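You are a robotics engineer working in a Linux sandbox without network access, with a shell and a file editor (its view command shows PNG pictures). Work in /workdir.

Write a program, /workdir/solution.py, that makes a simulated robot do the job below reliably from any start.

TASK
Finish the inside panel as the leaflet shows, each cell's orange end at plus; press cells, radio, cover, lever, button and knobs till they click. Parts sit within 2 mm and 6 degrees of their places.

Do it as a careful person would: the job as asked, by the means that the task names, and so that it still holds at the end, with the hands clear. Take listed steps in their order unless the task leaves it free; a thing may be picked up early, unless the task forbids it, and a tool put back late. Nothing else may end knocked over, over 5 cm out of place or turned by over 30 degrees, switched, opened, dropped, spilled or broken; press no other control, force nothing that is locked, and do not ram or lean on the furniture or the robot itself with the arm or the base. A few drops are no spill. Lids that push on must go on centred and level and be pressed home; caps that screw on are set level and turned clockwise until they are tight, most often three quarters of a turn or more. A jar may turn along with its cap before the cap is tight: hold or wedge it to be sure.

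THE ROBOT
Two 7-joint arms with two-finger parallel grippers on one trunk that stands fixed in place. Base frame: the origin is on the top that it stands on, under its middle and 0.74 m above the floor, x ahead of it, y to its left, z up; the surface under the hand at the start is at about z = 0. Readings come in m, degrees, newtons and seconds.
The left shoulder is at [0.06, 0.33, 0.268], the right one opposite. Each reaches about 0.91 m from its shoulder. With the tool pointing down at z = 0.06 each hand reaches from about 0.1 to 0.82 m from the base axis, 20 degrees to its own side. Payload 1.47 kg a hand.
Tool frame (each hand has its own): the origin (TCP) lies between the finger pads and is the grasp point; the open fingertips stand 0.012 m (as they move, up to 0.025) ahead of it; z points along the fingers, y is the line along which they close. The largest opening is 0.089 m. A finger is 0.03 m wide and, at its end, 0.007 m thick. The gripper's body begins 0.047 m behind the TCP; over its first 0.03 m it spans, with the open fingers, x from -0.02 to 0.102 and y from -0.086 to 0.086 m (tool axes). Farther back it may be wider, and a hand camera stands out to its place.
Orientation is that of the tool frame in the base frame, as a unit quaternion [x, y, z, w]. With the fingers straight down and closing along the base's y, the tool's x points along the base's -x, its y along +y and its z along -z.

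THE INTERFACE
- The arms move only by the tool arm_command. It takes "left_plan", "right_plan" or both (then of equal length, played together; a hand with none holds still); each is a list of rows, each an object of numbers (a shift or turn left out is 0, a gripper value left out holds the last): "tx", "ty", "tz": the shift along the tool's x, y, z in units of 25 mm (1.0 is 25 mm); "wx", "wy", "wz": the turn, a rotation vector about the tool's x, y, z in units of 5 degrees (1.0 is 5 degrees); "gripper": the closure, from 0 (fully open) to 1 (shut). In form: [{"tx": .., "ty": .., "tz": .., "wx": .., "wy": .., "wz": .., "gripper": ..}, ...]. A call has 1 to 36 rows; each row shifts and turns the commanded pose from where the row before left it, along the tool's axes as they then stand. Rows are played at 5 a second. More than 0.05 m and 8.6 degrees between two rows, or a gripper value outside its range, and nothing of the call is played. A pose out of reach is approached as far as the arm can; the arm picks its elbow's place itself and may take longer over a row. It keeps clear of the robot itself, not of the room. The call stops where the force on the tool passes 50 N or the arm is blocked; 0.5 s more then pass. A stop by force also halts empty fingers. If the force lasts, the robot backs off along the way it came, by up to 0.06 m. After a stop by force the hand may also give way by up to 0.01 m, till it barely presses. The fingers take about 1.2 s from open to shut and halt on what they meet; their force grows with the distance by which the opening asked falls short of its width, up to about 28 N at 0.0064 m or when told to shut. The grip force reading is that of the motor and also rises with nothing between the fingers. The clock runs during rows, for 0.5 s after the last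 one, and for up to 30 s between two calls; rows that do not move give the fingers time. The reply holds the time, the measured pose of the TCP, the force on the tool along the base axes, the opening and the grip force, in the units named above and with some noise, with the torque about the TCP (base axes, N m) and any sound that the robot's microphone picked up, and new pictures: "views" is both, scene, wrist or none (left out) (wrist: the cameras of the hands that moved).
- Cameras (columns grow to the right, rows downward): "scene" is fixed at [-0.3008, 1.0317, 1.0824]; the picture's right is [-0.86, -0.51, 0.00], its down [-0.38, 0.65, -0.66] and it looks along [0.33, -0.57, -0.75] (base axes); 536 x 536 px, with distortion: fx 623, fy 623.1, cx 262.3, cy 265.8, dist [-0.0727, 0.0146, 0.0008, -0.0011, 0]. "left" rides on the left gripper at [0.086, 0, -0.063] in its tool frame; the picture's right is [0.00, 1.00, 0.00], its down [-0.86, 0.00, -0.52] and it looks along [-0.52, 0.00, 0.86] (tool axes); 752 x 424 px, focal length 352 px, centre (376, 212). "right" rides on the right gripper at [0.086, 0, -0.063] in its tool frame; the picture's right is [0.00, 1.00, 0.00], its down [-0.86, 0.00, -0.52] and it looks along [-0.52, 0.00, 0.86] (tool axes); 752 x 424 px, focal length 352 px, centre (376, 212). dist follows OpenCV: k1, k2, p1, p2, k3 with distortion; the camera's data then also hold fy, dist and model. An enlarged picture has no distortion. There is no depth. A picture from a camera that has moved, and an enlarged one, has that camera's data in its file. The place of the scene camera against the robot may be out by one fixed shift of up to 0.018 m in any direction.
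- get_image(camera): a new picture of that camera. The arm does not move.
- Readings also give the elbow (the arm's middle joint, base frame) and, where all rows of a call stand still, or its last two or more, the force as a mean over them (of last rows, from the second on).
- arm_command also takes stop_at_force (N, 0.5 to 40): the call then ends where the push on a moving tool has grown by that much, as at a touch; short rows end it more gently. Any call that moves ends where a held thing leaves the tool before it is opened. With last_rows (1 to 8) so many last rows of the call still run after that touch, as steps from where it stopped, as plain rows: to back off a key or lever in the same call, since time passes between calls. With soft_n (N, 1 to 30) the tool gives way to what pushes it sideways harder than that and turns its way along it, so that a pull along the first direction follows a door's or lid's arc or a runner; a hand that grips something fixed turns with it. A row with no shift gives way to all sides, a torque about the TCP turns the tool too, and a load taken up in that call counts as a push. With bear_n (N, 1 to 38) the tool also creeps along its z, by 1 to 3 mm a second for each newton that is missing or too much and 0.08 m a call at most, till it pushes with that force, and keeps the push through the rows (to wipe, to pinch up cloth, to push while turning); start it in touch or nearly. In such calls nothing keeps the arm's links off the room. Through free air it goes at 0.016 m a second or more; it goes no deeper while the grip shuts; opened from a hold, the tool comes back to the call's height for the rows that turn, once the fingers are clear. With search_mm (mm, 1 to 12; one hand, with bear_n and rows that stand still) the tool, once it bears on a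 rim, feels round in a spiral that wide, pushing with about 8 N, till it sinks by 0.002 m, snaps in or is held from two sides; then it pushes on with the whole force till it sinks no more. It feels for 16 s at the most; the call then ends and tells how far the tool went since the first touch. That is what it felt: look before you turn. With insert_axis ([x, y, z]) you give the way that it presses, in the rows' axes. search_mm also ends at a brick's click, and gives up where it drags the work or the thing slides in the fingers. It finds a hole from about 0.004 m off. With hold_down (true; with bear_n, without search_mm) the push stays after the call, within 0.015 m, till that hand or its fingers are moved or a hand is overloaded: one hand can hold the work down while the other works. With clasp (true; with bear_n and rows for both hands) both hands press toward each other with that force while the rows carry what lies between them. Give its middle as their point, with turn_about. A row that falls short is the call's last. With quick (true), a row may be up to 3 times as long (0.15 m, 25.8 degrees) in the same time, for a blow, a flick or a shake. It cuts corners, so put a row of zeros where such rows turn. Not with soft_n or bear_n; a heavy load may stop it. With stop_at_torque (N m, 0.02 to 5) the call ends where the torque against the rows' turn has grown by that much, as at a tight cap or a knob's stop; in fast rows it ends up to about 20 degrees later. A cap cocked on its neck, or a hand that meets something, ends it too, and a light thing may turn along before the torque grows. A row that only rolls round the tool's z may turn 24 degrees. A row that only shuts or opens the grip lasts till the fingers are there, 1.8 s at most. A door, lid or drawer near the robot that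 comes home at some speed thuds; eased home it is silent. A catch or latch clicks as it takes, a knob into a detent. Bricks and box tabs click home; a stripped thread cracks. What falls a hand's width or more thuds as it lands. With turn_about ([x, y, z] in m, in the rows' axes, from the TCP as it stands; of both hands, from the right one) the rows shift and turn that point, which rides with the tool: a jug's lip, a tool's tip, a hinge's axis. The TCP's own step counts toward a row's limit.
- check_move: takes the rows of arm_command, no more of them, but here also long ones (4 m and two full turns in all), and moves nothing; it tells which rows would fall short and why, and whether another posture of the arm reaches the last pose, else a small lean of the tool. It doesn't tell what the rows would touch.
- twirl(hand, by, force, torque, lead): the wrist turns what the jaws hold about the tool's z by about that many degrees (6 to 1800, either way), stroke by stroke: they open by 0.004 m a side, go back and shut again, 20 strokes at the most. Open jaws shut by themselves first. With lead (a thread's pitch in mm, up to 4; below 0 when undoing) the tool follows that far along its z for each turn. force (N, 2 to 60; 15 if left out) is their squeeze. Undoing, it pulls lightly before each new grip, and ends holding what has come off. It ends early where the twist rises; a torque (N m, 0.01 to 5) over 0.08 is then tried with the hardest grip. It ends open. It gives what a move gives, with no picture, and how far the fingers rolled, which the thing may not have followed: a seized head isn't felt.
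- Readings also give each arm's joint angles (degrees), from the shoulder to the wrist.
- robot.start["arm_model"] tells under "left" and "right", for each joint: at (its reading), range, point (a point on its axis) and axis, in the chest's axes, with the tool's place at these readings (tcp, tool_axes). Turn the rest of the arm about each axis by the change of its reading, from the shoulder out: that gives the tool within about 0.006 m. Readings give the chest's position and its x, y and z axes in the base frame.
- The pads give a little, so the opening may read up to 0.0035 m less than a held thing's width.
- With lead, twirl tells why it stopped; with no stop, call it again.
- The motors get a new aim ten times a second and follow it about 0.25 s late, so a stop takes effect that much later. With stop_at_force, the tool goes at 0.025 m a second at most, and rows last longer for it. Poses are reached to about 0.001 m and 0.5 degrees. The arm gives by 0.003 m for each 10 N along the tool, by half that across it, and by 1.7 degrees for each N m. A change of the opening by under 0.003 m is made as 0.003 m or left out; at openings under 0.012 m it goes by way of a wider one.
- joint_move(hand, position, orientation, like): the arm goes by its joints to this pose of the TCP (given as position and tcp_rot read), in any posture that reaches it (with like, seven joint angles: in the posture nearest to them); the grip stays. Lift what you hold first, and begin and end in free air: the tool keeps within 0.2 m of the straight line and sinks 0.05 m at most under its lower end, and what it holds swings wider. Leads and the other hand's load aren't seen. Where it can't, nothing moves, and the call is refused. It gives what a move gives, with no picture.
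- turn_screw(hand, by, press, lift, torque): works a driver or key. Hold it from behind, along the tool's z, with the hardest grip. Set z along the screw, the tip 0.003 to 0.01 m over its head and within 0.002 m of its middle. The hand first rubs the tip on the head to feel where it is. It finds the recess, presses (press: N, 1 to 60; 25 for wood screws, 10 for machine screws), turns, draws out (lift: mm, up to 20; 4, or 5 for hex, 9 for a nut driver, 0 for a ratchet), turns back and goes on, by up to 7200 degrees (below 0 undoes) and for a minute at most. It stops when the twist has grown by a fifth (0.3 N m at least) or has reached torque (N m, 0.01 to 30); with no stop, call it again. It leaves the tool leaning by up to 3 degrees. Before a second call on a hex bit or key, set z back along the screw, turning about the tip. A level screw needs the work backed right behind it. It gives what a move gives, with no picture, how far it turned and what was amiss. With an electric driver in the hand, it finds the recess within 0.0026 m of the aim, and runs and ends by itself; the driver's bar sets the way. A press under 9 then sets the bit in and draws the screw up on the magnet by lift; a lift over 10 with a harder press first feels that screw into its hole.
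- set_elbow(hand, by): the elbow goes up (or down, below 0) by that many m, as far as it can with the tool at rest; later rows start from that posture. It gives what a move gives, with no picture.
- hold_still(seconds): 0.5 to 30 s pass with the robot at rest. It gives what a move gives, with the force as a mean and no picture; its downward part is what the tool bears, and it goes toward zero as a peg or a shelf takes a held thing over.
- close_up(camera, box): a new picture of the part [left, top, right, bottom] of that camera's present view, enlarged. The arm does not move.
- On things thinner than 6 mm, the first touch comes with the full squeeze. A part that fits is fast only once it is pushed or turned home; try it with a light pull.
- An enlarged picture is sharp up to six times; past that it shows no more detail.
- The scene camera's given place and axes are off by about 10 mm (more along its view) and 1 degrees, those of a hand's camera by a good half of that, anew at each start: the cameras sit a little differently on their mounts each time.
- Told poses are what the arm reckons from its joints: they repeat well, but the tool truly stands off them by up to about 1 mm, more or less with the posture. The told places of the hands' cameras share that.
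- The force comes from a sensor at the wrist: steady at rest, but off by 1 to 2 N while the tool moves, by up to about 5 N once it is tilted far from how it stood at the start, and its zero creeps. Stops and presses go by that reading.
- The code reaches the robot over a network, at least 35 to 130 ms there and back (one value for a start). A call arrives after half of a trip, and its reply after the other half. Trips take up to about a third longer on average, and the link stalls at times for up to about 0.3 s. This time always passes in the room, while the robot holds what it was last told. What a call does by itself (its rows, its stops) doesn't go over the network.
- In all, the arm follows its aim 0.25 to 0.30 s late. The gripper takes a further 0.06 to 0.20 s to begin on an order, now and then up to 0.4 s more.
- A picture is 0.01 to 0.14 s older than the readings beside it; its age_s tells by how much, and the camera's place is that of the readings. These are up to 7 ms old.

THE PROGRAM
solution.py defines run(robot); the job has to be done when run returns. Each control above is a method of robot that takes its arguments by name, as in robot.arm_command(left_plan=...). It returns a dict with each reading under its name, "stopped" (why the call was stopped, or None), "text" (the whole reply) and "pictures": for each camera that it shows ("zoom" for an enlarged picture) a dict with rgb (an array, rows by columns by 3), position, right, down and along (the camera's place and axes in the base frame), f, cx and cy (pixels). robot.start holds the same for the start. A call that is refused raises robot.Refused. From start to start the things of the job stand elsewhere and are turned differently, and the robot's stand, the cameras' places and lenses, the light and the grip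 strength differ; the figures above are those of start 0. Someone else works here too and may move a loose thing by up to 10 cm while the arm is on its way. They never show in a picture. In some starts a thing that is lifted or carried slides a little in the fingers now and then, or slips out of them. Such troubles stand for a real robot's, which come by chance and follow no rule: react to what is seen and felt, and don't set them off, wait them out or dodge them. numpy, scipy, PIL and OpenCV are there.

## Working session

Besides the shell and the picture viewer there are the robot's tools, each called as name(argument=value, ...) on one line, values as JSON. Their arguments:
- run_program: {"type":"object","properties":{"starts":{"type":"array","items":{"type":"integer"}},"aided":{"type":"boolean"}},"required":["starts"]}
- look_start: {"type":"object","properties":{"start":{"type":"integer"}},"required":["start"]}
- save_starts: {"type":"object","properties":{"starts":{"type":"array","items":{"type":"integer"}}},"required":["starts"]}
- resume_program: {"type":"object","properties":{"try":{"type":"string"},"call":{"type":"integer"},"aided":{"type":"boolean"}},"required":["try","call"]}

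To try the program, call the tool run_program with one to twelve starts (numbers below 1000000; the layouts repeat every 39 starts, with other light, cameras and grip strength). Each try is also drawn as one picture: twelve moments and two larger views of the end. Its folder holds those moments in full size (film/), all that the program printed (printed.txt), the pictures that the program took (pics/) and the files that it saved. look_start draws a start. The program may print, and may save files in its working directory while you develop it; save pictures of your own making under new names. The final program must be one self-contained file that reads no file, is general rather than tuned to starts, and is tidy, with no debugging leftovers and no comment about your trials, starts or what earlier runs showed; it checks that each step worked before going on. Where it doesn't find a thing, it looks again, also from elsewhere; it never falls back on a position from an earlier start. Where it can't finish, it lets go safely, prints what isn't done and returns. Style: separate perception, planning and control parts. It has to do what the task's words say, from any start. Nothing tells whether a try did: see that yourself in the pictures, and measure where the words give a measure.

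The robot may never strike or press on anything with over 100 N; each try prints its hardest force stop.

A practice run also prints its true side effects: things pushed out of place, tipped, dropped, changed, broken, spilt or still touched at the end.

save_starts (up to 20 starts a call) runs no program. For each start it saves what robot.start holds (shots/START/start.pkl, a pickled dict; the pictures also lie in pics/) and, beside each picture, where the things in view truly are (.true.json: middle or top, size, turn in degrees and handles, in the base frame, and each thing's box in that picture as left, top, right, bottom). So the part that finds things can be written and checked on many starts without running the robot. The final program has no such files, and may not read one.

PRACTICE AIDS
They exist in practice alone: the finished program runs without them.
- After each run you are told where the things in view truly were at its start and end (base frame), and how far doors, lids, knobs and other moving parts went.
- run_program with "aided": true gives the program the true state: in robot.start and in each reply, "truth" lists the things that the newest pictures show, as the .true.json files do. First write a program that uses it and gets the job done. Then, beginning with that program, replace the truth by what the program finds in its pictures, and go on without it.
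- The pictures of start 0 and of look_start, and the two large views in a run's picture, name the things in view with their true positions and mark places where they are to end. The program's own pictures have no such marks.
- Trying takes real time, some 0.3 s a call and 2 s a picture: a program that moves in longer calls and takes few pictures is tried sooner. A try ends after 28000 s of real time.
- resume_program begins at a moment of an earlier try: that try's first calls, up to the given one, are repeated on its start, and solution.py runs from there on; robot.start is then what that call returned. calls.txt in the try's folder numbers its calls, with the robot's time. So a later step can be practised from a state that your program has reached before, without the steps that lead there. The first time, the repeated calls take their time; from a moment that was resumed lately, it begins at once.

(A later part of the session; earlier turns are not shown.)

```bash
cd /workdir; cat src/c1_fit.py src/d1_grips.py src/d2_room.py
```

```text
# ======================================================================================
# Perception: pictures and the fitting of shapes to them
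# ======================================================================================

class View:
    """A hand camera's picture with the pose of the tool and of the camera (x to the right, y down, z along)."""

    def __init__(self, picture, tcp, mount):
        axes = Rotation.from_matrix(np.array([picture[k] for k in ('right', 'down', 'along')]).T).as_matrix()
        self.tool = pose(tcp, axes @ CAMERA[:3, :3].T)
        self.pose = self.tool @ mount
        self.focal = float(picture['f'])
        self.centre = np.array([picture['cx'], picture['cy']]) - 0.5
        self.rgb = np.asarray(picture['rgb'])
        self.size = np.array(self.rgb.shape[1::-1])
        self.tone = 255 * (self.rgb.astype(np.float32) / 255) ** 0.7
        self.blockers = []

    @property
    def eye(self):
        return self.pose[:3, 3]

    def depth(self, points):
        return (points - self.eye) @ self.pose[:3, 2]

    def project(self, points):
        local = (points - self.eye) @ self.pose[:3, :3]
        return local[..., :2] / np.maximum(local[..., 2:], 1.0) * self.focal + self.centre

    def rays(self, pixels):
        flat = (np.asarray(pixels, float) - self.centre) / self.focal
        return np.concatenate([flat, np.ones_like(flat[..., :1])], axis=-1) @ self.pose[:3, :3].T

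    def on_level(self, pixels, z):
        rays = self.rays(pixels)
        return self.eye + rays * ((z - self.eye[2]) / np.minimum(rays[..., 2:], -1e-3))

    def holds(self, pixels, margin=0.0):
        return ((pixels >= margin) & (pixels <= self.size - 1 - margin)).all(axis=-1)

    def blocked(self, points, skin=-0.5):
        """Whether one of the shapes known to be in the picture hides each point."""
        hidden = np.zeros(len(points), bool)
        for shape, T in self.blockers:
            back = inverse(T)
            hidden |= shape.hides(carry(back, points), carry(back, self.eye), skin)
        return hidden

    @staticmethod
    def sample(image, pixels):
        grid = pixels.reshape(len(pixels), -1, 2).astype(np.float32)
        values = cv2.remap(image, grid[..., 0], grid[..., 1], cv2.INTER_LINEAR, borderMode=cv2.BORDER_REPLICATE)
        return values.reshape(*pixels.shape[:-1], *image.shape[2:])

    def edges_near(self, pixels, normals, reach, keep=5):
        """Offsets (pixels along the normals) and weights of the strongest edges near each pixel."""
        offsets = np.arange(-int(reach) - 4, int(reach) + 4.1, 0.5)
        along = normals[:, ::-1] * [1, -1]
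        lines = pixels[:, None] + offsets[:, None] * normals[:, None]
        profile = sum(self.sample(self.tone, lines + k * along[:, None]) for k in (-2, -1, 0, 1, 2)) / 5
        slope = 2 * norm(ndimage.gaussian_filter1d(profile, 1.4, axis=1, order=1))
        before, here, after = slope[:, 5:-7], slope[:, 6:-6], slope[:, 7:-5]
        broad = ndimage.minimum_filter1d(slope, 13, axis=1)[:, 6:-6]
        strength = np.where((here > before) & (here >= after), np.maximum(here - broad - 1.0, 0), 0)
        place = offsets[6:-6] + 0.25 * (before - after) / np.minimum(before - 2 * here + after, -1e-6)
        best = np.argsort(-strength, axis=1)[:, :keep]
        strength = np.take_along_axis(strength, best, axis=1)
        return np.take_along_axis(place, best, axis=1), strength / (strength + 3.0)


@dataclass
class Fit:
    pose: np.ndarray
    support: float              # share of the edges in sight that the pictures confirm
    outline: float              # the same for the outline alone
    information: np.ndarray     # how firmly the pictures hold the pose


def edge_evidence(view, shape, T, frame, reach, most):
    """For the edge points in sight: how they move with the frame, and the picture's edges near them (mm)."""
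    index, rim = shape.seen_from(carry(inverse(T), view.eye))
    points = carry(T, shape.points[index])
    usable = np.flatnonzero(view.holds(view.project(points), 4) & (view.depth(points) > 20))
    usable = usable[~view.blocked(points[usable])]
    usable = usable[np.linspace(0, len(usable) - 1, min(most, len(usable))).astype(int)]
    index, rim, points = index[usable], rim[usable], points[usable]
    pixels = view.project(points)
    along = view.project(points + shape.tangents[index] @ T[:3, :3].T * 0.1) - pixels
    scale = view.focal / view.depth(points)
    usable = norm(along) > 0.02 * scale
    if usable.sum() < 6:
        return None
    rim, points, pixels, scale = rim[usable], points[usable], pixels[usable], scale[usable]
    normals = unit(along[usable])[:, ::-1] * [1, -1]
    motions = [np.broadcast_to(axis, points.shape) for axis in frame[:3, :3].T]
    motions += [np.radians(np.cross(axis, points - frame[:3, 3])) for axis in frame[:3, :3].T]
    rates = np.array([((view.project(points + 0.01 * m) - pixels) * normals).sum(axis=1) for m in motions]).T
    offsets, weights = view.edges_near(pixels, normals, np.clip(reach * np.median(scale), 3, 70))
    return rates * 100 / scale[:, None], offsets / scale[:, None], weights, 1 / scale, rim


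def fit_shape(sights, start, spread, frame=None, reach=3.0, most=400):
    """Moves a shape until its edges lie on those of the pictures.

    sights lists (view, shape) or (view, shape, offset), the offset leading from the fitted pose to the
    shape's pose in that view. spread tells how far the start may be off along and about the frame's axes.
    """
    spread = np.maximum(np.asarray(spread, float), 1e-4)
    local = np.eye(4) if frame is None else inverse(start) @ frame
    random = np.random.default_rng(0)
    T, total = start, np.zeros(6)
    while True:
        found = [edge_evidence(view, shape, (offset[0] if offset else np.eye(4)) @ T,
                               (offset[0] if offset else np.eye(4)) @ T @ local, 1.5 * reach, most)
                 for view, shape, *offset in sights]
        found = [item for item in found if item]
        if not found:
            return Fit(start, 0.0, 0.0, np.zeros((6, 6)))
        rates, offsets, weights, pixel, rim = (np.concatenate(column) for column in zip(*found))
        fine = np.hypot(0.08, 0.45 * pixel)
        steps = np.zeros((1, 6))
        if reach > 0.5:
            steps = random.normal(size=(400, 6)) * spread
            motion = np.sqrt(((steps @ rates.T) ** 2).mean(axis=1))
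            steps *= np.minimum(1, random.uniform(0.1, 0.8, 400) * reach / np.maximum(motion, 1e-6))[:, None]
            steps[0] = 0
        for width, count in zip(np.geomspace(max(reach / 4, 0.1), max(reach / 12, 0.05), 7), (24, 16, 12, 8, 6, 4, 1)):
            sigma = np.maximum(width, fine)
            error = offsets - (steps @ rates.T)[..., None]
            near = weights * np.exp(-0.5 * (error / sigma[:, None]) ** 2)
            merit = near.max(axis=2).sum(axis=1) - 1.5 * (((total + steps) / spread) ** 2).sum(axis=1)
            best = np.argsort(-merit)[:count]
            steps, error, near = steps[best], error[best], near[best]
            share = near.max(axis=2) / sigma ** 2
            pull = (near ** 3 * error).sum(axis=2) / np.maximum((near ** 3).sum(axis=2), 1e-30)
            information = (rates.T * share[:, None]) @ rates / 3
            gradient = (share * pull) @ rates / 3 - (total + steps) / spread ** 2
            steps = steps + np.linalg.solve(information + np.diag(spread ** -2), gradient[..., None])[..., 0]
        T = T @ local @ twist(steps[0]) @ inverse(local)
        total += steps[0]
        if reach <= 0.35:
            agree = (weights * np.exp(-0.5 * (error[0] / np.hypot(0.15, 1.5 * fine)[:, None]) ** 2)).max(axis=1)
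            return Fit(T, agree.mean(), agree[rim].mean() if rim.any() else 0.0, information[0])
        reach = max(reach / 2.2, 0.35)
# ======================================================================================
# Planning: the ways to hold a part
# ======================================================================================

@dataclass(eq=False)
class Grip:
    tool: np.ndarray            # the tool's pose in the part's frame
    width: float
    cost: float = 0.0


def grips_on(pinch, body, hub):
    """Every way in which the pads cover enough of the pinch's faces while the hand stays off the body."""
    faces = lattice((-pinch.half[0], 0, -pinch.half[1]), (pinch.half[0], 0, pinch.half[1]), 1.5)
    body, hub = carry(inverse(pinch.frame), body), carry(inverse(pinch.frame), hub)
    beside = np.abs(body[:, 1]) - pinch.width / 2
    for angle in range(0, 360, 15):
        lean = turn(Y, angle)
        face, solid = faces @ lean[:3, :3], body @ lean[:3, :3]
        side = np.abs(face[:, 0]).max() + 16
        for aside in [0.0] + [sign * (side - inside) for inside in (7, 12, 20) for sign in (1, -1) if side > inside + 4]:
            inset = 15 - np.abs(face[:, 0] - aside)
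            under = np.abs(solid[:, 0] - aside) < 17
            in_plate, in_bar = under & (beside > 0.3) & (beside < 11), under & (beside > 7) & (beside < 18)
            deepest = min(solid[in_plate, 2].min(initial=99) - 0.8, solid[in_bar, 2].min(initial=99) + 5,
                          solid[:, 2].min() + 45)
            if inset.max() < 2:
                continue
            first = face[inset >= 2, 2].min()
            for tip in np.unique(np.minimum(first + np.array([3.0, 4.2, 5.5, 7, 9, 12, 16, 22]), deepest)):
                covered = np.minimum(inset, tip - 1 - face[:, 2])
                patch = face[covered >= 0]
                if covered.max() < 1.9 or (span := norm(np.ptp(patch, axis=0))) < 2:
                    continue
                arm = norm((patch.mean(axis=0) - hub @ lean[:3, :3])[[0, 2]])
                cost = pinch.cost + 9 / min(covered.max(), 8) + 8 / min(span, 20) + 0.06 * arm + 0.06 * abs(aside)
                tool = pinch.frame @ lean @ shift(aside, 0, tip - tip_reach(pinch.width))
                yield Grip(tool, pinch.width, cost)
                yield Grip(tool @ turn(Z, 180), pinch.width, cost)


@functools.cache
def grips_of(kind):
    body = np.r_[kind.filling, kind.shape.points[::3]]
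    hub = kind.filling.mean(axis=0) * (1 if kind is CELL else Z)
    return sorted((grip for pinch in kind.pinches for grip in grips_on(pinch, body, hub)), key=lambda grip: grip.cost)


def wider(width, by):
    return min(width + by, FULL_GAP)


def side_by_side(giving, taking):
    """Whether a second hand can come and take the part with its grip, and the first one leave."""
    between = inverse(giving.tool) @ taking.tool
    givers = hand_boxes(giving.width, wider(giving.width, 8))
    fingers, rest = hand_skin(taking.width, wider(taking.width, 8))
    for step, backs in ((23, [(0, 0)]), (2, [(0, 0), (0, 15), (0, 40), (15, 0), (40, 0)])):
        for giver_back, taker_back in backs:
            T = shift(z=giver_back) @ between @ shift(z=-taker_back)
            near, far = carry(T, fingers[::step]), carry(T, rest[::step])
            if (box_distance(givers[0], near) < 3 or box_distance(givers[1], near) < 8
                    or box_distance(givers[0], far) < 8 or box_distance(givers[1], far) < 20):
                return False
    return True
# ======================================================================================
# Planning: free room for the hands and ways for the arms
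# ======================================================================================

OTHER = {'left': 'right', 'right': 'left'}
SIDE = {'left': 1, 'right': -1}
JOINT_WEIGHTS = np.array([1, 1, 0.8, 0.8, 0.5, 0.5, 0.3])


class Relief:
    """The heights of the things on the table, one for each square millimetre."""
    CORNER, SIZE = np.array([-300, -1000]), np.array([1200, 2000])

    def __init__(self, things, finger_room):
        heights = np.zeros(self.SIZE, np.float32)
        for thing in things:
            for solid in thing.shape.solids:
                cells = self.cell(carry(thing.pose, solid.corners))
                (x0, y0), (x1, y1) = cells.min(axis=0), cells.max(axis=0) + 1
                places = np.stack(np.mgrid[x0:x1, y0:y1], axis=-1) + self.CORNER
                heights[x0:x1, y0:y1] = np.maximum(heights[x0:x1, y0:y1], solid.roof(thing.pose, places))
        self.heights = heights
        self.for_fingers = cv2.dilate(heights, np.ones((2 * int(finger_room) + 1,) * 2)) + max(finger_room, 0.4)
        self.for_body = cv2.dilate(heights, np.ones((13, 13))) + 6

    def cell(self, points):
        return np.clip((points[..., :2] - self.CORNER + 0.5).astype(int), 0, self.SIZE - 1)

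    def over(self, heights, points):
        """How far each point lies above the given heights."""
        cells = self.cell(points)
        return points[..., 2] - heights[cells[..., 0], cells[..., 1]]

    def admits(self, tool, gap, opened, back=60):
        """Whether the hand has room at this pose and on its straight way there."""
        fingers, rest = hand_skin(gap, opened)
        tools = np.array([tool @ shift(z=-way) for way in np.linspace(0, back, 1 if tool[2, 2] < -0.99 else 5)])
        return all(self.over(heights, carry(tools, points)).min() > 0 for heights, points in (
            (self.for_fingers, fingers[::17]), (self.for_body, rest), (self.for_fingers, fingers)))

    def may_admit(self, tools, gaps):
        """A quick first test of many tool poses by their fingertips alone."""
        tips = block((-13.5, 0, 13.5), (-1, 1), (1,)) * np.c_[np.ones(len(gaps)), gaps / 2 + 3, tip_reach(gaps)][:, None]
        return self.over(self.for_fingers, carry(tools, tips)).min(axis=-1) > 0


def hull_planes(thing):
    """The planes of a few simple convex hulls round a thing."""
    hulls = [thing.shape] if thing.kind else thing.shape.solids
    for hull in hulls:
        planes = getattr(hull, 'planes', ())
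        if not 0 < len(planes) <= 10:
            planes = np.c_[np.r_[np.eye(3), -np.eye(3)], np.r_[-hull.corners.max(axis=0), hull.corners.min(axis=0)]]
        yield planes @ inverse(thing.pose)


def load_balls(kind, in_tool):
    """Balls round a part in the fingers."""
    centres = carry(in_tool, lattice(kind.shape.low + 3, kind.shape.high - 3, 25))
    return np.c_[centres, np.full(len(centres), 7)]


class Space:
    """The room of one arm among the things on the table, with the other arm at a given posture."""

    def __init__(self, arm, on_tool, things, others):
        self.arm, self.on_tool, self.others = arm, on_tool, others
        hulls = [planes for thing in things if thing.shape is not ARM_FOOT for planes in hull_planes(thing)]
        self.planes = np.concatenate(hulls).astype(np.float32)
        self.firsts = np.cumsum([0] + [len(planes) for planes in hulls[:-1]])

    def clearance(self, postures, hand_too=True):
        """The least free distance round the arm in each posture; the hand may be left to the relief."""
        centres, radii, links = self.arm.balls(postures, self.on_tool)
        centres = centres.astype(np.float32)
        moving = (links >= 2) & (hand_too | (links < 7))
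        heights = centres[:, moving] @ self.planes[:, :3].T + self.planes[:, 3]
        world = np.minimum(np.maximum.reduceat(heights, self.firsts, axis=2).min(axis=2), centres[:, moving, 2])
        least = (world - radii[moving]).min(axis=1)
        for inner, outer in ((links <= 2, links >= 5), ((links >= 3) & (links <= 4), links == 7)):
            least = np.minimum(least, ball_gap(centres[:, inner], radii[inner], centres[:, outer], radii[outer]))
        return np.minimum(least, ball_gap(centres, radii, self.others[None, :, :3], self.others[:, 3]))

    def postures(self, tools):
        """For each tool pose a few postures, shape (n, k, 7), and whether they reach it."""
        arm, tools = self.arm, np.asarray(tools)
        wrists = tools[:, :3, 3] - 200 * tools[:, :3, 2] - arm.foot
        bearing = np.degrees(np.arctan2(wrists[:, 1], wrists[:, 0])) * arm.sense
        styles = np.array([(0, 10, 0, 120, 0, 70, 0), (0, 10, 0, 120, 100, 80, 0), (0, 10, 0, 120, -100, 80, 0),
                           (50, 20, -50, 140, 0, 60, 0), (-50, 20, 50, 140, 0, 60, 0),
                           (20, -20, -20, 150, 150, -60, 0), (-20, -20, 20, 150, -150, -60, 0)])
        seeds = (styles + bearing[:, None, None] * np.eye(7)[0]).reshape(-1, 7)
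        targets = np.repeat(tools, len(styles), axis=0)
        turned = arm.tool(seeds)[:, :3, :3].transpose(0, 2, 1) @ targets[:, :3, :3]
        roll = np.arctan2(turned[:, 1, 0] - turned[:, 0, 1], turned[:, 0, 0] + turned[:, 1, 1])
        seeds[:, 6] = np.degrees(roll) * arm.sense
        postures, reached = arm.solve(targets, seeds)
        return postures.reshape(len(tools), -1, 7), reached.reshape(len(tools), -1)

    def strain(self, postures):
        """How far a posture is from an easy one."""
        return (np.abs(postures[..., 2]) / 60 + np.abs(postures[..., 4]) / 120
                + np.maximum(0, 22 - self.arm.slack(postures)) / 8 + np.maximum(0, 45 - postures[..., 3]) / 15)

    def stands(self, ways, hand_too=False):
        """For each list of tool poses the postures along it and their cost; the cost is infinite where none do."""
        ways = np.asarray(ways)
        postures, usable = self.postures(ways[:, 0])
        which = np.nonzero(usable)[0]
        paths, costs = np.zeros((*ways.shape[:2], 7)), np.full(len(ways), np.inf)
        if not len(which):
            return paths, costs
        steps, least = [postures[usable]], np.full(len(which), np.inf)
        for k in range(ways.shape[1]):
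            if k:
                step, reached = self.arm.solve(ways[which, k], steps[-1], rounds=10, relax=0)
                least[~reached | (np.abs(step - steps[0]).max(axis=1) > 45)] = 0
                steps.append(step)
            least = np.minimum(least, self.clearance(steps[-1], hand_too))
        steps = np.stack(steps, axis=1)
        cost = self.strain(steps).max(axis=1) + np.maximum(0, 30 - least) / 10
        for k in np.flatnonzero(least > 6):
            if cost[k] < costs[which[k]]:
                paths[which[k]], costs[which[k]] = steps[k], cost[k]
        return paths, costs

    def route(self, start, goal, margin=25.0):
        """Postures to pass, by straight lines in the joints, from start to goal; None if no way is found."""
        ends = np.array([start, goal])
        at_ends = self.clearance(ends)

        def free(postures):
            away = np.abs(postures[:, None] - ends) @ JOINT_WEIGHTS
            return self.clearance(postures) > np.minimum(margin, (at_ends - 2 + away / 2).min(axis=1))

        def open_line(a, b):
            line = np.linspace(a, b, int(np.abs(b - a) @ JOINT_WEIGHTS / 2) + 3)
            places = self.arm.tool(line)[:, :3, 3]
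            chord = np.linspace(places[0], places[-1], len(line))
            plain = norm(places - chord).max() < 150 and places[:, 2].min() > places[[0, -1], 2].min() - 35
            return plain and free(line[::6]).all() and free(line).all()

        if open_line(start, goal):
            return [goal]
        random = np.random.default_rng(0)
        shares = np.clip(random.uniform(-0.3, 1.3, (400, 1)), 0, 1)
        scatter = random.uniform(0, 1, (400, 1)) ** 2 * random.normal((0, -25, 0, -15, 0, 15, 0), 30, (400, 7))
        raised, _ = self.arm.solve(np.array([shift(z=z) @ tool for z in (50, 120, 220) for tool in self.arm.tool(ends)]),
                                   np.tile(ends, (3, 1)), relax=0)
        nodes = np.r_[raised, (raised[::2] + raised[1::2]) / 2, start + shares * (goal - start) + scatter]
        nodes = np.r_[ends, nodes[free(nodes) & (self.arm.slack(nodes) > 4)]]
        lengths, checked = norm((nodes[:, None] - nodes) * JOINT_WEIGHTS) ** 1.1 + 25, set()
        for _ in range(400):
            before = dijkstra(lengths, indices=0, return_predecessors=True)[1]
            path = [1]
            while path[0] > 0:
                path.insert(0, before[path[0]])
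            if path[0] < 0:
                break
            for a, b in zip(path, path[1:]):
                if (a, b) not in checked and not open_line(nodes[a], nodes[b]):
                    lengths[a, b] = lengths[b, a] = 0
                    break
                checked.add((a, b))
            else:
                return list(nodes[path[1:]])
        return self.route(start, goal, margin / 2) if margin > 15 else None


def ball_gap(centres, radii, others, other_radii):
    """The least distance between two sets of balls, for each of n pairs of sets."""
    squares = ((centres ** 2).sum(axis=2)[..., None] + (others ** 2).sum(axis=2)[:, None]
               - 2 * centres @ others.transpose(0, 2, 1))
    return (np.sqrt(np.maximum(squares, 0)) - radii[:, None] - other_radii).min(axis=(1, 2))
```

```bash
cd /workdir; cat src/d3_moves.py src/e1_rig.py
```

```text
# ======================================================================================
# Planning: which hand takes a part, how, and whether it passes it to the other
# ======================================================================================

APPROACH, LIFT, HOVER = 60.0, 55.0, 35.0
EXCHANGE_COST = 7.0


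@dataclass(eq=False)
class Stand:
    """One hand at the part: where the part is, and the arm's posture before it goes straight there."""
    hand: str
    grip: Grip
    part: np.ndarray
    opened: float
    before: np.ndarray = None
    rest: np.ndarray = None     # the posture of the other arm meanwhile
    cost: float = 0.0

    @property
    def tool(self):
        return self.part @ self.grip.tool


class Planner:
    def __init__(self, world):
        self.world = world
        self.refused = []       # (hand, tool pose) that turned out not to work

    def rests(self, hand):
        """Postures in which an idle arm is out of the way, the usual one first."""
        swing = SIDE[hand] * self.world.arms[hand].sense
        return [np.array([swing * out, -20, 0, 120, 0, 80, 0]) for out in (85, 30, 125)]

    def on_tool(self, hand, gap=None):
        load = self.world.loads[hand]
        balls = hand_balls(self.world.gaps[hand] if gap is None else gap)
        return np.r_[balls, load_balls(load.kind, load.in_tool)] if load else balls

    def space(self, hand, rest=None, gap=None):
        other = OTHER[hand]
        rest = self.world.postures[other] if rest is None else rest
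        centres, radii, _ = self.world.arms[other].balls(rest[None], self.on_tool(other))
        return Space(self.world.arms[hand], self.on_tool(hand, gap), self.world.things, np.c_[centres[0], radii])

    def allowed(self, hand, tool):
        return not any(hand == whose and all(np.less(apart(tool, bad), (12, 10))) for whose, bad in self.refused)

    def reachable(self, hand, stands, way):
        """Those of the stands that the arm can take up along way(stand), its last pose coming first."""
        done, waiting = [], [stand for stand in stands if self.allowed(hand, stand.tool)
                             and norm(stand.tool[:2, 3] - self.world.arms[hand].foot[:2]) < 900]
        for extra, rest in enumerate(self.rests(OTHER[hand])):
            if not waiting:
                break
            space = self.space(hand, rest, max(stand.opened for stand in waiting))
            paths, costs = space.stands([way(stand) for stand in waiting])
            done += [replace(stand, hand=hand, before=path[-1], rest=rest, cost=stand.cost + cost + extra / 2)
                     for stand, path, cost in zip(waiting, paths, costs) if cost < np.inf]
            foot = self.world.arms[OTHER[hand]].foot
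            waiting = [stand for stand, cost in zip(waiting, costs)
                       if cost == np.inf and norm(stand.tool[:2, 3] - foot[:2]) < 330]
        return sorted(done, key=lambda stand: stand.cost)

    def take_options(self, thing, grips):
        """The grips whose fingertips have room at the part as it lies, as stands, the most promising first."""
        relief = Relief(self.world.besides(thing), finger_room=1.2)
        tools = thing.pose @ np.array([grip.tool for grip in grips])
        tilts = tilt_of(-tools[:, :3, 2])
        usable = (tilts < 65) & relief.may_admit(tools, np.array([grip.width for grip in grips]))
        stands = [Stand('', grips[k], thing.pose, 0.0, cost=grips[k].cost + tilts[k] / 20 + (tilts[k] / 45) ** 4)
                  for k in np.flatnonzero(usable)]
        return relief, sorted(stands, key=lambda stand: stand.cost)

    def takes(self, relief, options, hands, wanted=lambda stand: True, batch=16):
        """Yields lists of stands in which the hands can take the part, one stand for each way of turning the tool."""
        seen, found = set(), []
        for stand in options:
            key = (stand.grip.tool[:3, :3] * 5).round().astype(int).tobytes()
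            if key in seen:
                continue
            width = stand.grip.width
            by = next((by for by in (14, 9, 5) if relief.admits(stand.tool, width, wider(width, by), APPROACH)), 0)
            if by and wanted(stand):
                seen.add(key)
                found.append(replace(stand, opened=wider(width, by), cost=stand.cost + 6 / by))
            if len(found) == batch:
                yield [taken for hand in hands for taken in self.reachable(hand, found, self.way_to_take)]
                found = []
        yield [taken for hand in hands for taken in self.reachable(hand, found, self.way_to_take)]

    @staticmethod
    def way_to_take(stand):
        return [stand.tool, shift(z=LIFT) @ stand.tool, stand.tool @ shift(z=-APPROACH)]

    def put_options(self, kind, seat, grips):
        """For each grip the stands in which the hand has room while it brings the part to its seat."""
        in_pocket = [thing for thing in self.world.things if thing.shape in (HOUSING, CELL.shape)]
        relief = Relief(self.world.besides(*in_pocket) if kind is CELL else self.world.things, finger_room=0)
        steepest = 5 if kind is CELL else 33
        held, widths = np.array([grip.tool for grip in grips]), np.array([grip.width for grip in grips])
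        options = {}
        for part in seat @ kind.turns[::3 if kind is BUTTON else 1]:
            tools = shift(z=kind.loose) @ part @ held
            tilts = tilt_of(-tools[:, :3, 2])
            for k in np.flatnonzero((tilts < steepest) & relief.may_admit(tools, widths)):
                stand = Stand('', grips[k], part, wider(widths[k], 4), cost=grips[k].cost + tilts[k] / 7)
                options.setdefault(grips[k], []).append(stand)
        return relief, options

    def puts(self, kind, relief, stands, hand):
        stands = [stand for stand in stands
                  if relief.admits(shift(z=kind.loose) @ stand.tool, stand.grip.width, stand.opened, 30)]
        return self.reachable(hand, stands, lambda stand: [stand.tool, shift(z=kind.lead + HOVER) @ stand.tool])

    def best_puts(self, kind, relief, options, hand, count=10):
        """The best stands at the seat for one hand, with grips that differ."""
        stands = sorted(itertools.chain(*options.values()), key=lambda stand: stand.cost)
        found = {}
        for k in range(0, min(len(stands), 480), 60):
            for stand in self.puts(kind, relief, stands[k:k + 60], hand):
                found.setdefault(stand.grip, stand)
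            if len(found) >= count:
                break
        return list(found.values())[:3 * count]

    def plan_take(self, thing, seat):
        """The stand in which to take a part so that it can reach its seat, or None."""
        kind, grips = thing.kind, grips_of(thing.kind)
        relief, options = self.take_options(thing, grips)
        at_seat, put_options = self.put_options(kind, seat, grips)

        def fits(stand):
            return any(at_seat.admits(shift(z=kind.loose) @ put.tool, put.grip.width, put.opened, 30)
                       for put in put_options[stand.grip])

        best = None
        direct = sorted((stand for stand in options if stand.grip in put_options),
                        key=lambda stand: stand.cost + min(put.cost for put in put_options[stand.grip]))
        for takes in itertools.islice(self.takes(relief, direct, OTHER, fits), 8):
            for hand in OTHER:
                mine = {take.grip: take for take in takes if take.hand == hand}
                for put in self.puts(kind, at_seat, [put for grip in mine for put in put_options[grip]], hand):
                    cost = mine[put.grip].cost + put.cost
                    if not best or cost < best.cost:
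                        best = replace(mine[put.grip], cost=cost)
            if best:
                break
        if best and best.cost < 2 * grips[0].cost + EXCHANGE_COST + 4:
            return best
        for hand in OTHER:
            for put in self.best_puts(kind, at_seat, put_options, OTHER[hand])[:12]:
                worth = [stand for stand in options if not best or stand.cost + put.cost + EXCHANGE_COST < best.cost]
                for takes in itertools.islice(self.takes(relief, worth[:1500], [hand],
                                                         lambda stand: side_by_side(stand.grip, put.grip)), 4):
                    cost = takes[0].cost + put.cost + EXCHANGE_COST if takes else np.inf
                    if cost < (best.cost if best else np.inf):
                        best = replace(takes[0], cost=cost)
                    if takes:
                        break
        return best

    def plan_put(self, hand, seat):
        """The stand in which this hand brings its load to the seat, or None."""
        load = self.world.loads[hand]
        grip = Grip(inverse(load.in_tool), load.width)
        relief, options = self.put_options(load.kind, seat, [grip])
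        return next(iter(self.puts(load.kind, relief, options.get(grip, []), hand)), None)

    def plan_exchange(self, hand, seat):
        """Two stands, the giver's and the taker's, that bring the load nearer to its seat; or None."""
        load, other = self.world.loads[hand], OTHER[hand]
        giving, grips = Grip(inverse(load.in_tool), load.width), grips_of(load.kind)
        relief, options = self.put_options(load.kind, seat, grips)
        beside = {grip: options[grip] for grip in list(options)[:600] if side_by_side(giving, grip)}
        final = (put.grip for put in self.best_puts(load.kind, relief, beside, other))

        def interim():
            returns = self.best_puts(load.kind, relief, options, hand)[:8]
            return (grip for grip in grips[:6000] if side_by_side(giving, grip)
                    and any(side_by_side(grip, put.grip) for put in returns))

        for takings in (lambda: final, interim):
            for taking in itertools.islice(takings(), 6):
                if stands := self.meeting(hand, giving, taking):
                    return stands
        return None

    def meeting(self, hand, giving, taking):
        """Where in the air two hands can hold a part together."""
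        other, random = OTHER[hand], np.random.default_rng(len(self.refused))
        parts = np.tile(np.eye(4), (6000, 1, 1))
        parts[:, :3, :3] = Rotation.random(len(parts), random_state=random).as_matrix()
        parts[:, :3, 3] = random.uniform((200, -200, 130), (360, 200, 300), (len(parts), 3))
        ease = sum((parts @ grip.tool)[:, :3, 2] @ (0.3, -0.8 * SIDE[whose], -1)
                   for whose, grip in ((hand, giving), (other, taking)))
        parts = parts[np.argsort(-ease)[:150]]
        paths, costs = {}, parts[:, 2, 3] / 100
        for whose, grip in ((hand, giving), (other, taking)):
            space = self.space(whose, self.rests(OTHER[whose])[0], wider(grip.width, 10))
            ways = [[part @ grip.tool, part @ grip.tool @ shift(z=-APPROACH)] for part in parts]
            paths[whose], cost = space.stands(ways, hand_too=True)
            costs = costs + np.where([self.allowed(whose, way[0]) for way in ways], cost, np.inf)
        for k in np.argsort(costs)[:np.isfinite(costs).sum()]:
            balls = [self.world.arms[whose].balls(paths[whose][k][:1], hand_balls(FULL_GAP)) for whose in (hand, other)]
            if all(ball_gap(centres[:, links < 7], radii[links < 7], *rest[:2]) > 30
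                   for (centres, radii, links), rest in (balls, balls[::-1])):
                return (Stand(hand, giving, parts[k], wider(giving.width, 8), paths[hand][k][0], self.rests(other)[0]),
                        Stand(other, taking, parts[k], wider(taking.width, 8), paths[other][k][1]))
        return None
# ======================================================================================
# Control: the robot's commands
# ======================================================================================

class Setback(Exception):
    """A step did not go as planned; it may be tried again."""


class Rig:
    """The robot in millimetres and poses. It keeps the world's record of the arms up to date."""

    def __init__(self, robot, world):
        self.robot, self.world = robot, world
        self.mounts = {hand: CAMERA for hand in OTHER}
        self.readings = {}
        self.note(robot.start)

    def note(self, reply):
        self.readings.update(reply)
        for hand in OTHER:
            self.world.postures[hand] = np.array(self.readings[f'{hand}_joint angles'], float)
            self.world.gaps[hand] = float(np.clip(self.readings[f'{hand}_finger_gap'] * 1000, 0, FULL_GAP))

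    def call(self, control, **arguments):
        try:
            reply = getattr(self.robot, control)(**arguments)
        except self.robot.Refused as refusal:
            raise Setback(f'the robot refused {control}: {refusal}') from None
        self.note(reply)
        return reply

    def tool(self, hand):
        rotation = Rotation.from_quat(self.readings[f'{hand}_tcp_rot']).as_matrix()
        return pose(np.array(self.readings[f'{hand}_position']) * 1000, rotation)

    def force(self, hand):
        return np.array(self.readings[f'{hand}_contact_force'], float)

    @staticmethod
    def rows(start, target, step):
        """Rows that lead straight from one pose to another, each of at most step mm."""
        way = untwist(inverse(start) @ target)
        count = int(max(norm(way[:3]) / step, norm(way[3:]) / min(step, 8))) + 1
        poses = [start @ twist(way * k / count) for k in range(count + 1)]
        return [dict(zip(('tx', 'ty', 'tz', 'wx', 'wy', 'wz'), (untwist(inverse(a) @ b) / np.repeat((25, 5), 3)).tolist()))
                for a, b in zip(poses, poses[1:])]

    def play(self, hand, rows, **options):
        for k in range(0, len(rows), 36):
            reply = self.call('arm_command', **{f'{hand}_plan': rows[k:k + 36]}, **options)
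            if reply['stopped']:
                break
        return reply

    def slide(self, hand, target, step=20.0, pause=0, **options):
        return self.play(hand, self.rows(self.tool(hand), target, step) + [{}] * pause, **options)

    def set_gap(self, hand, gap, pause=0):
        return self.play(hand, [{'gripper': float(np.clip(1 - gap / FULL_GAP, 0, 1))}] + [{}] * pause)

    def swing(self, hand, posture, halvings=2):
        """Goes straight in the joints; a way that the robot refuses as a whole is gone in halves."""
        tool = self.world.arms[hand].tool(posture)
        try:
            return self.call('joint_move', hand=hand, position=(tool[:3, 3] / 1000).tolist(), like=posture.tolist(),
                             orientation=Rotation.from_matrix(tool[:3, :3]).as_quat().tolist())
        except Setback:
            if not halvings:
                raise
        reply = self.swing(hand, (self.world.postures[hand] + posture) / 2, halvings - 1)
        return reply if reply['stopped'] else self.swing(hand, posture, halvings - 1)

    def look(self, hand, points=None, margin=4.0):
        """A picture from the hand's camera, enlarged to show the given points with a margin round them."""
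        if points is None:
            picture = self.call('get_image', camera=hand)['pictures'][hand]
        else:
            local = carry(inverse(self.tool(hand) @ self.mounts[hand]), points)
            depth = np.maximum(local[:, 2:], 20)
            pixels = np.concatenate([(local[:, :2] + side * margin) / depth for side in (1, -1)]) * FOCAL + PICTURE / 2
            low, high = np.clip([pixels.min(axis=0), pixels.max(axis=0)], 0, PICTURE)
            half = PICTURE / 2 * np.clip(((high - low) / PICTURE).max(), 1 / 6, 1)
            middle = np.clip((low + high) / 2, half, PICTURE - half)
            box = np.r_[middle - half, middle + half].round().astype(int).tolist()
            picture = self.call('close_up', camera=hand, box=box)['pictures']['zoom']
        return View(picture, self.tool(hand)[:3, 3], self.mounts[hand])
```

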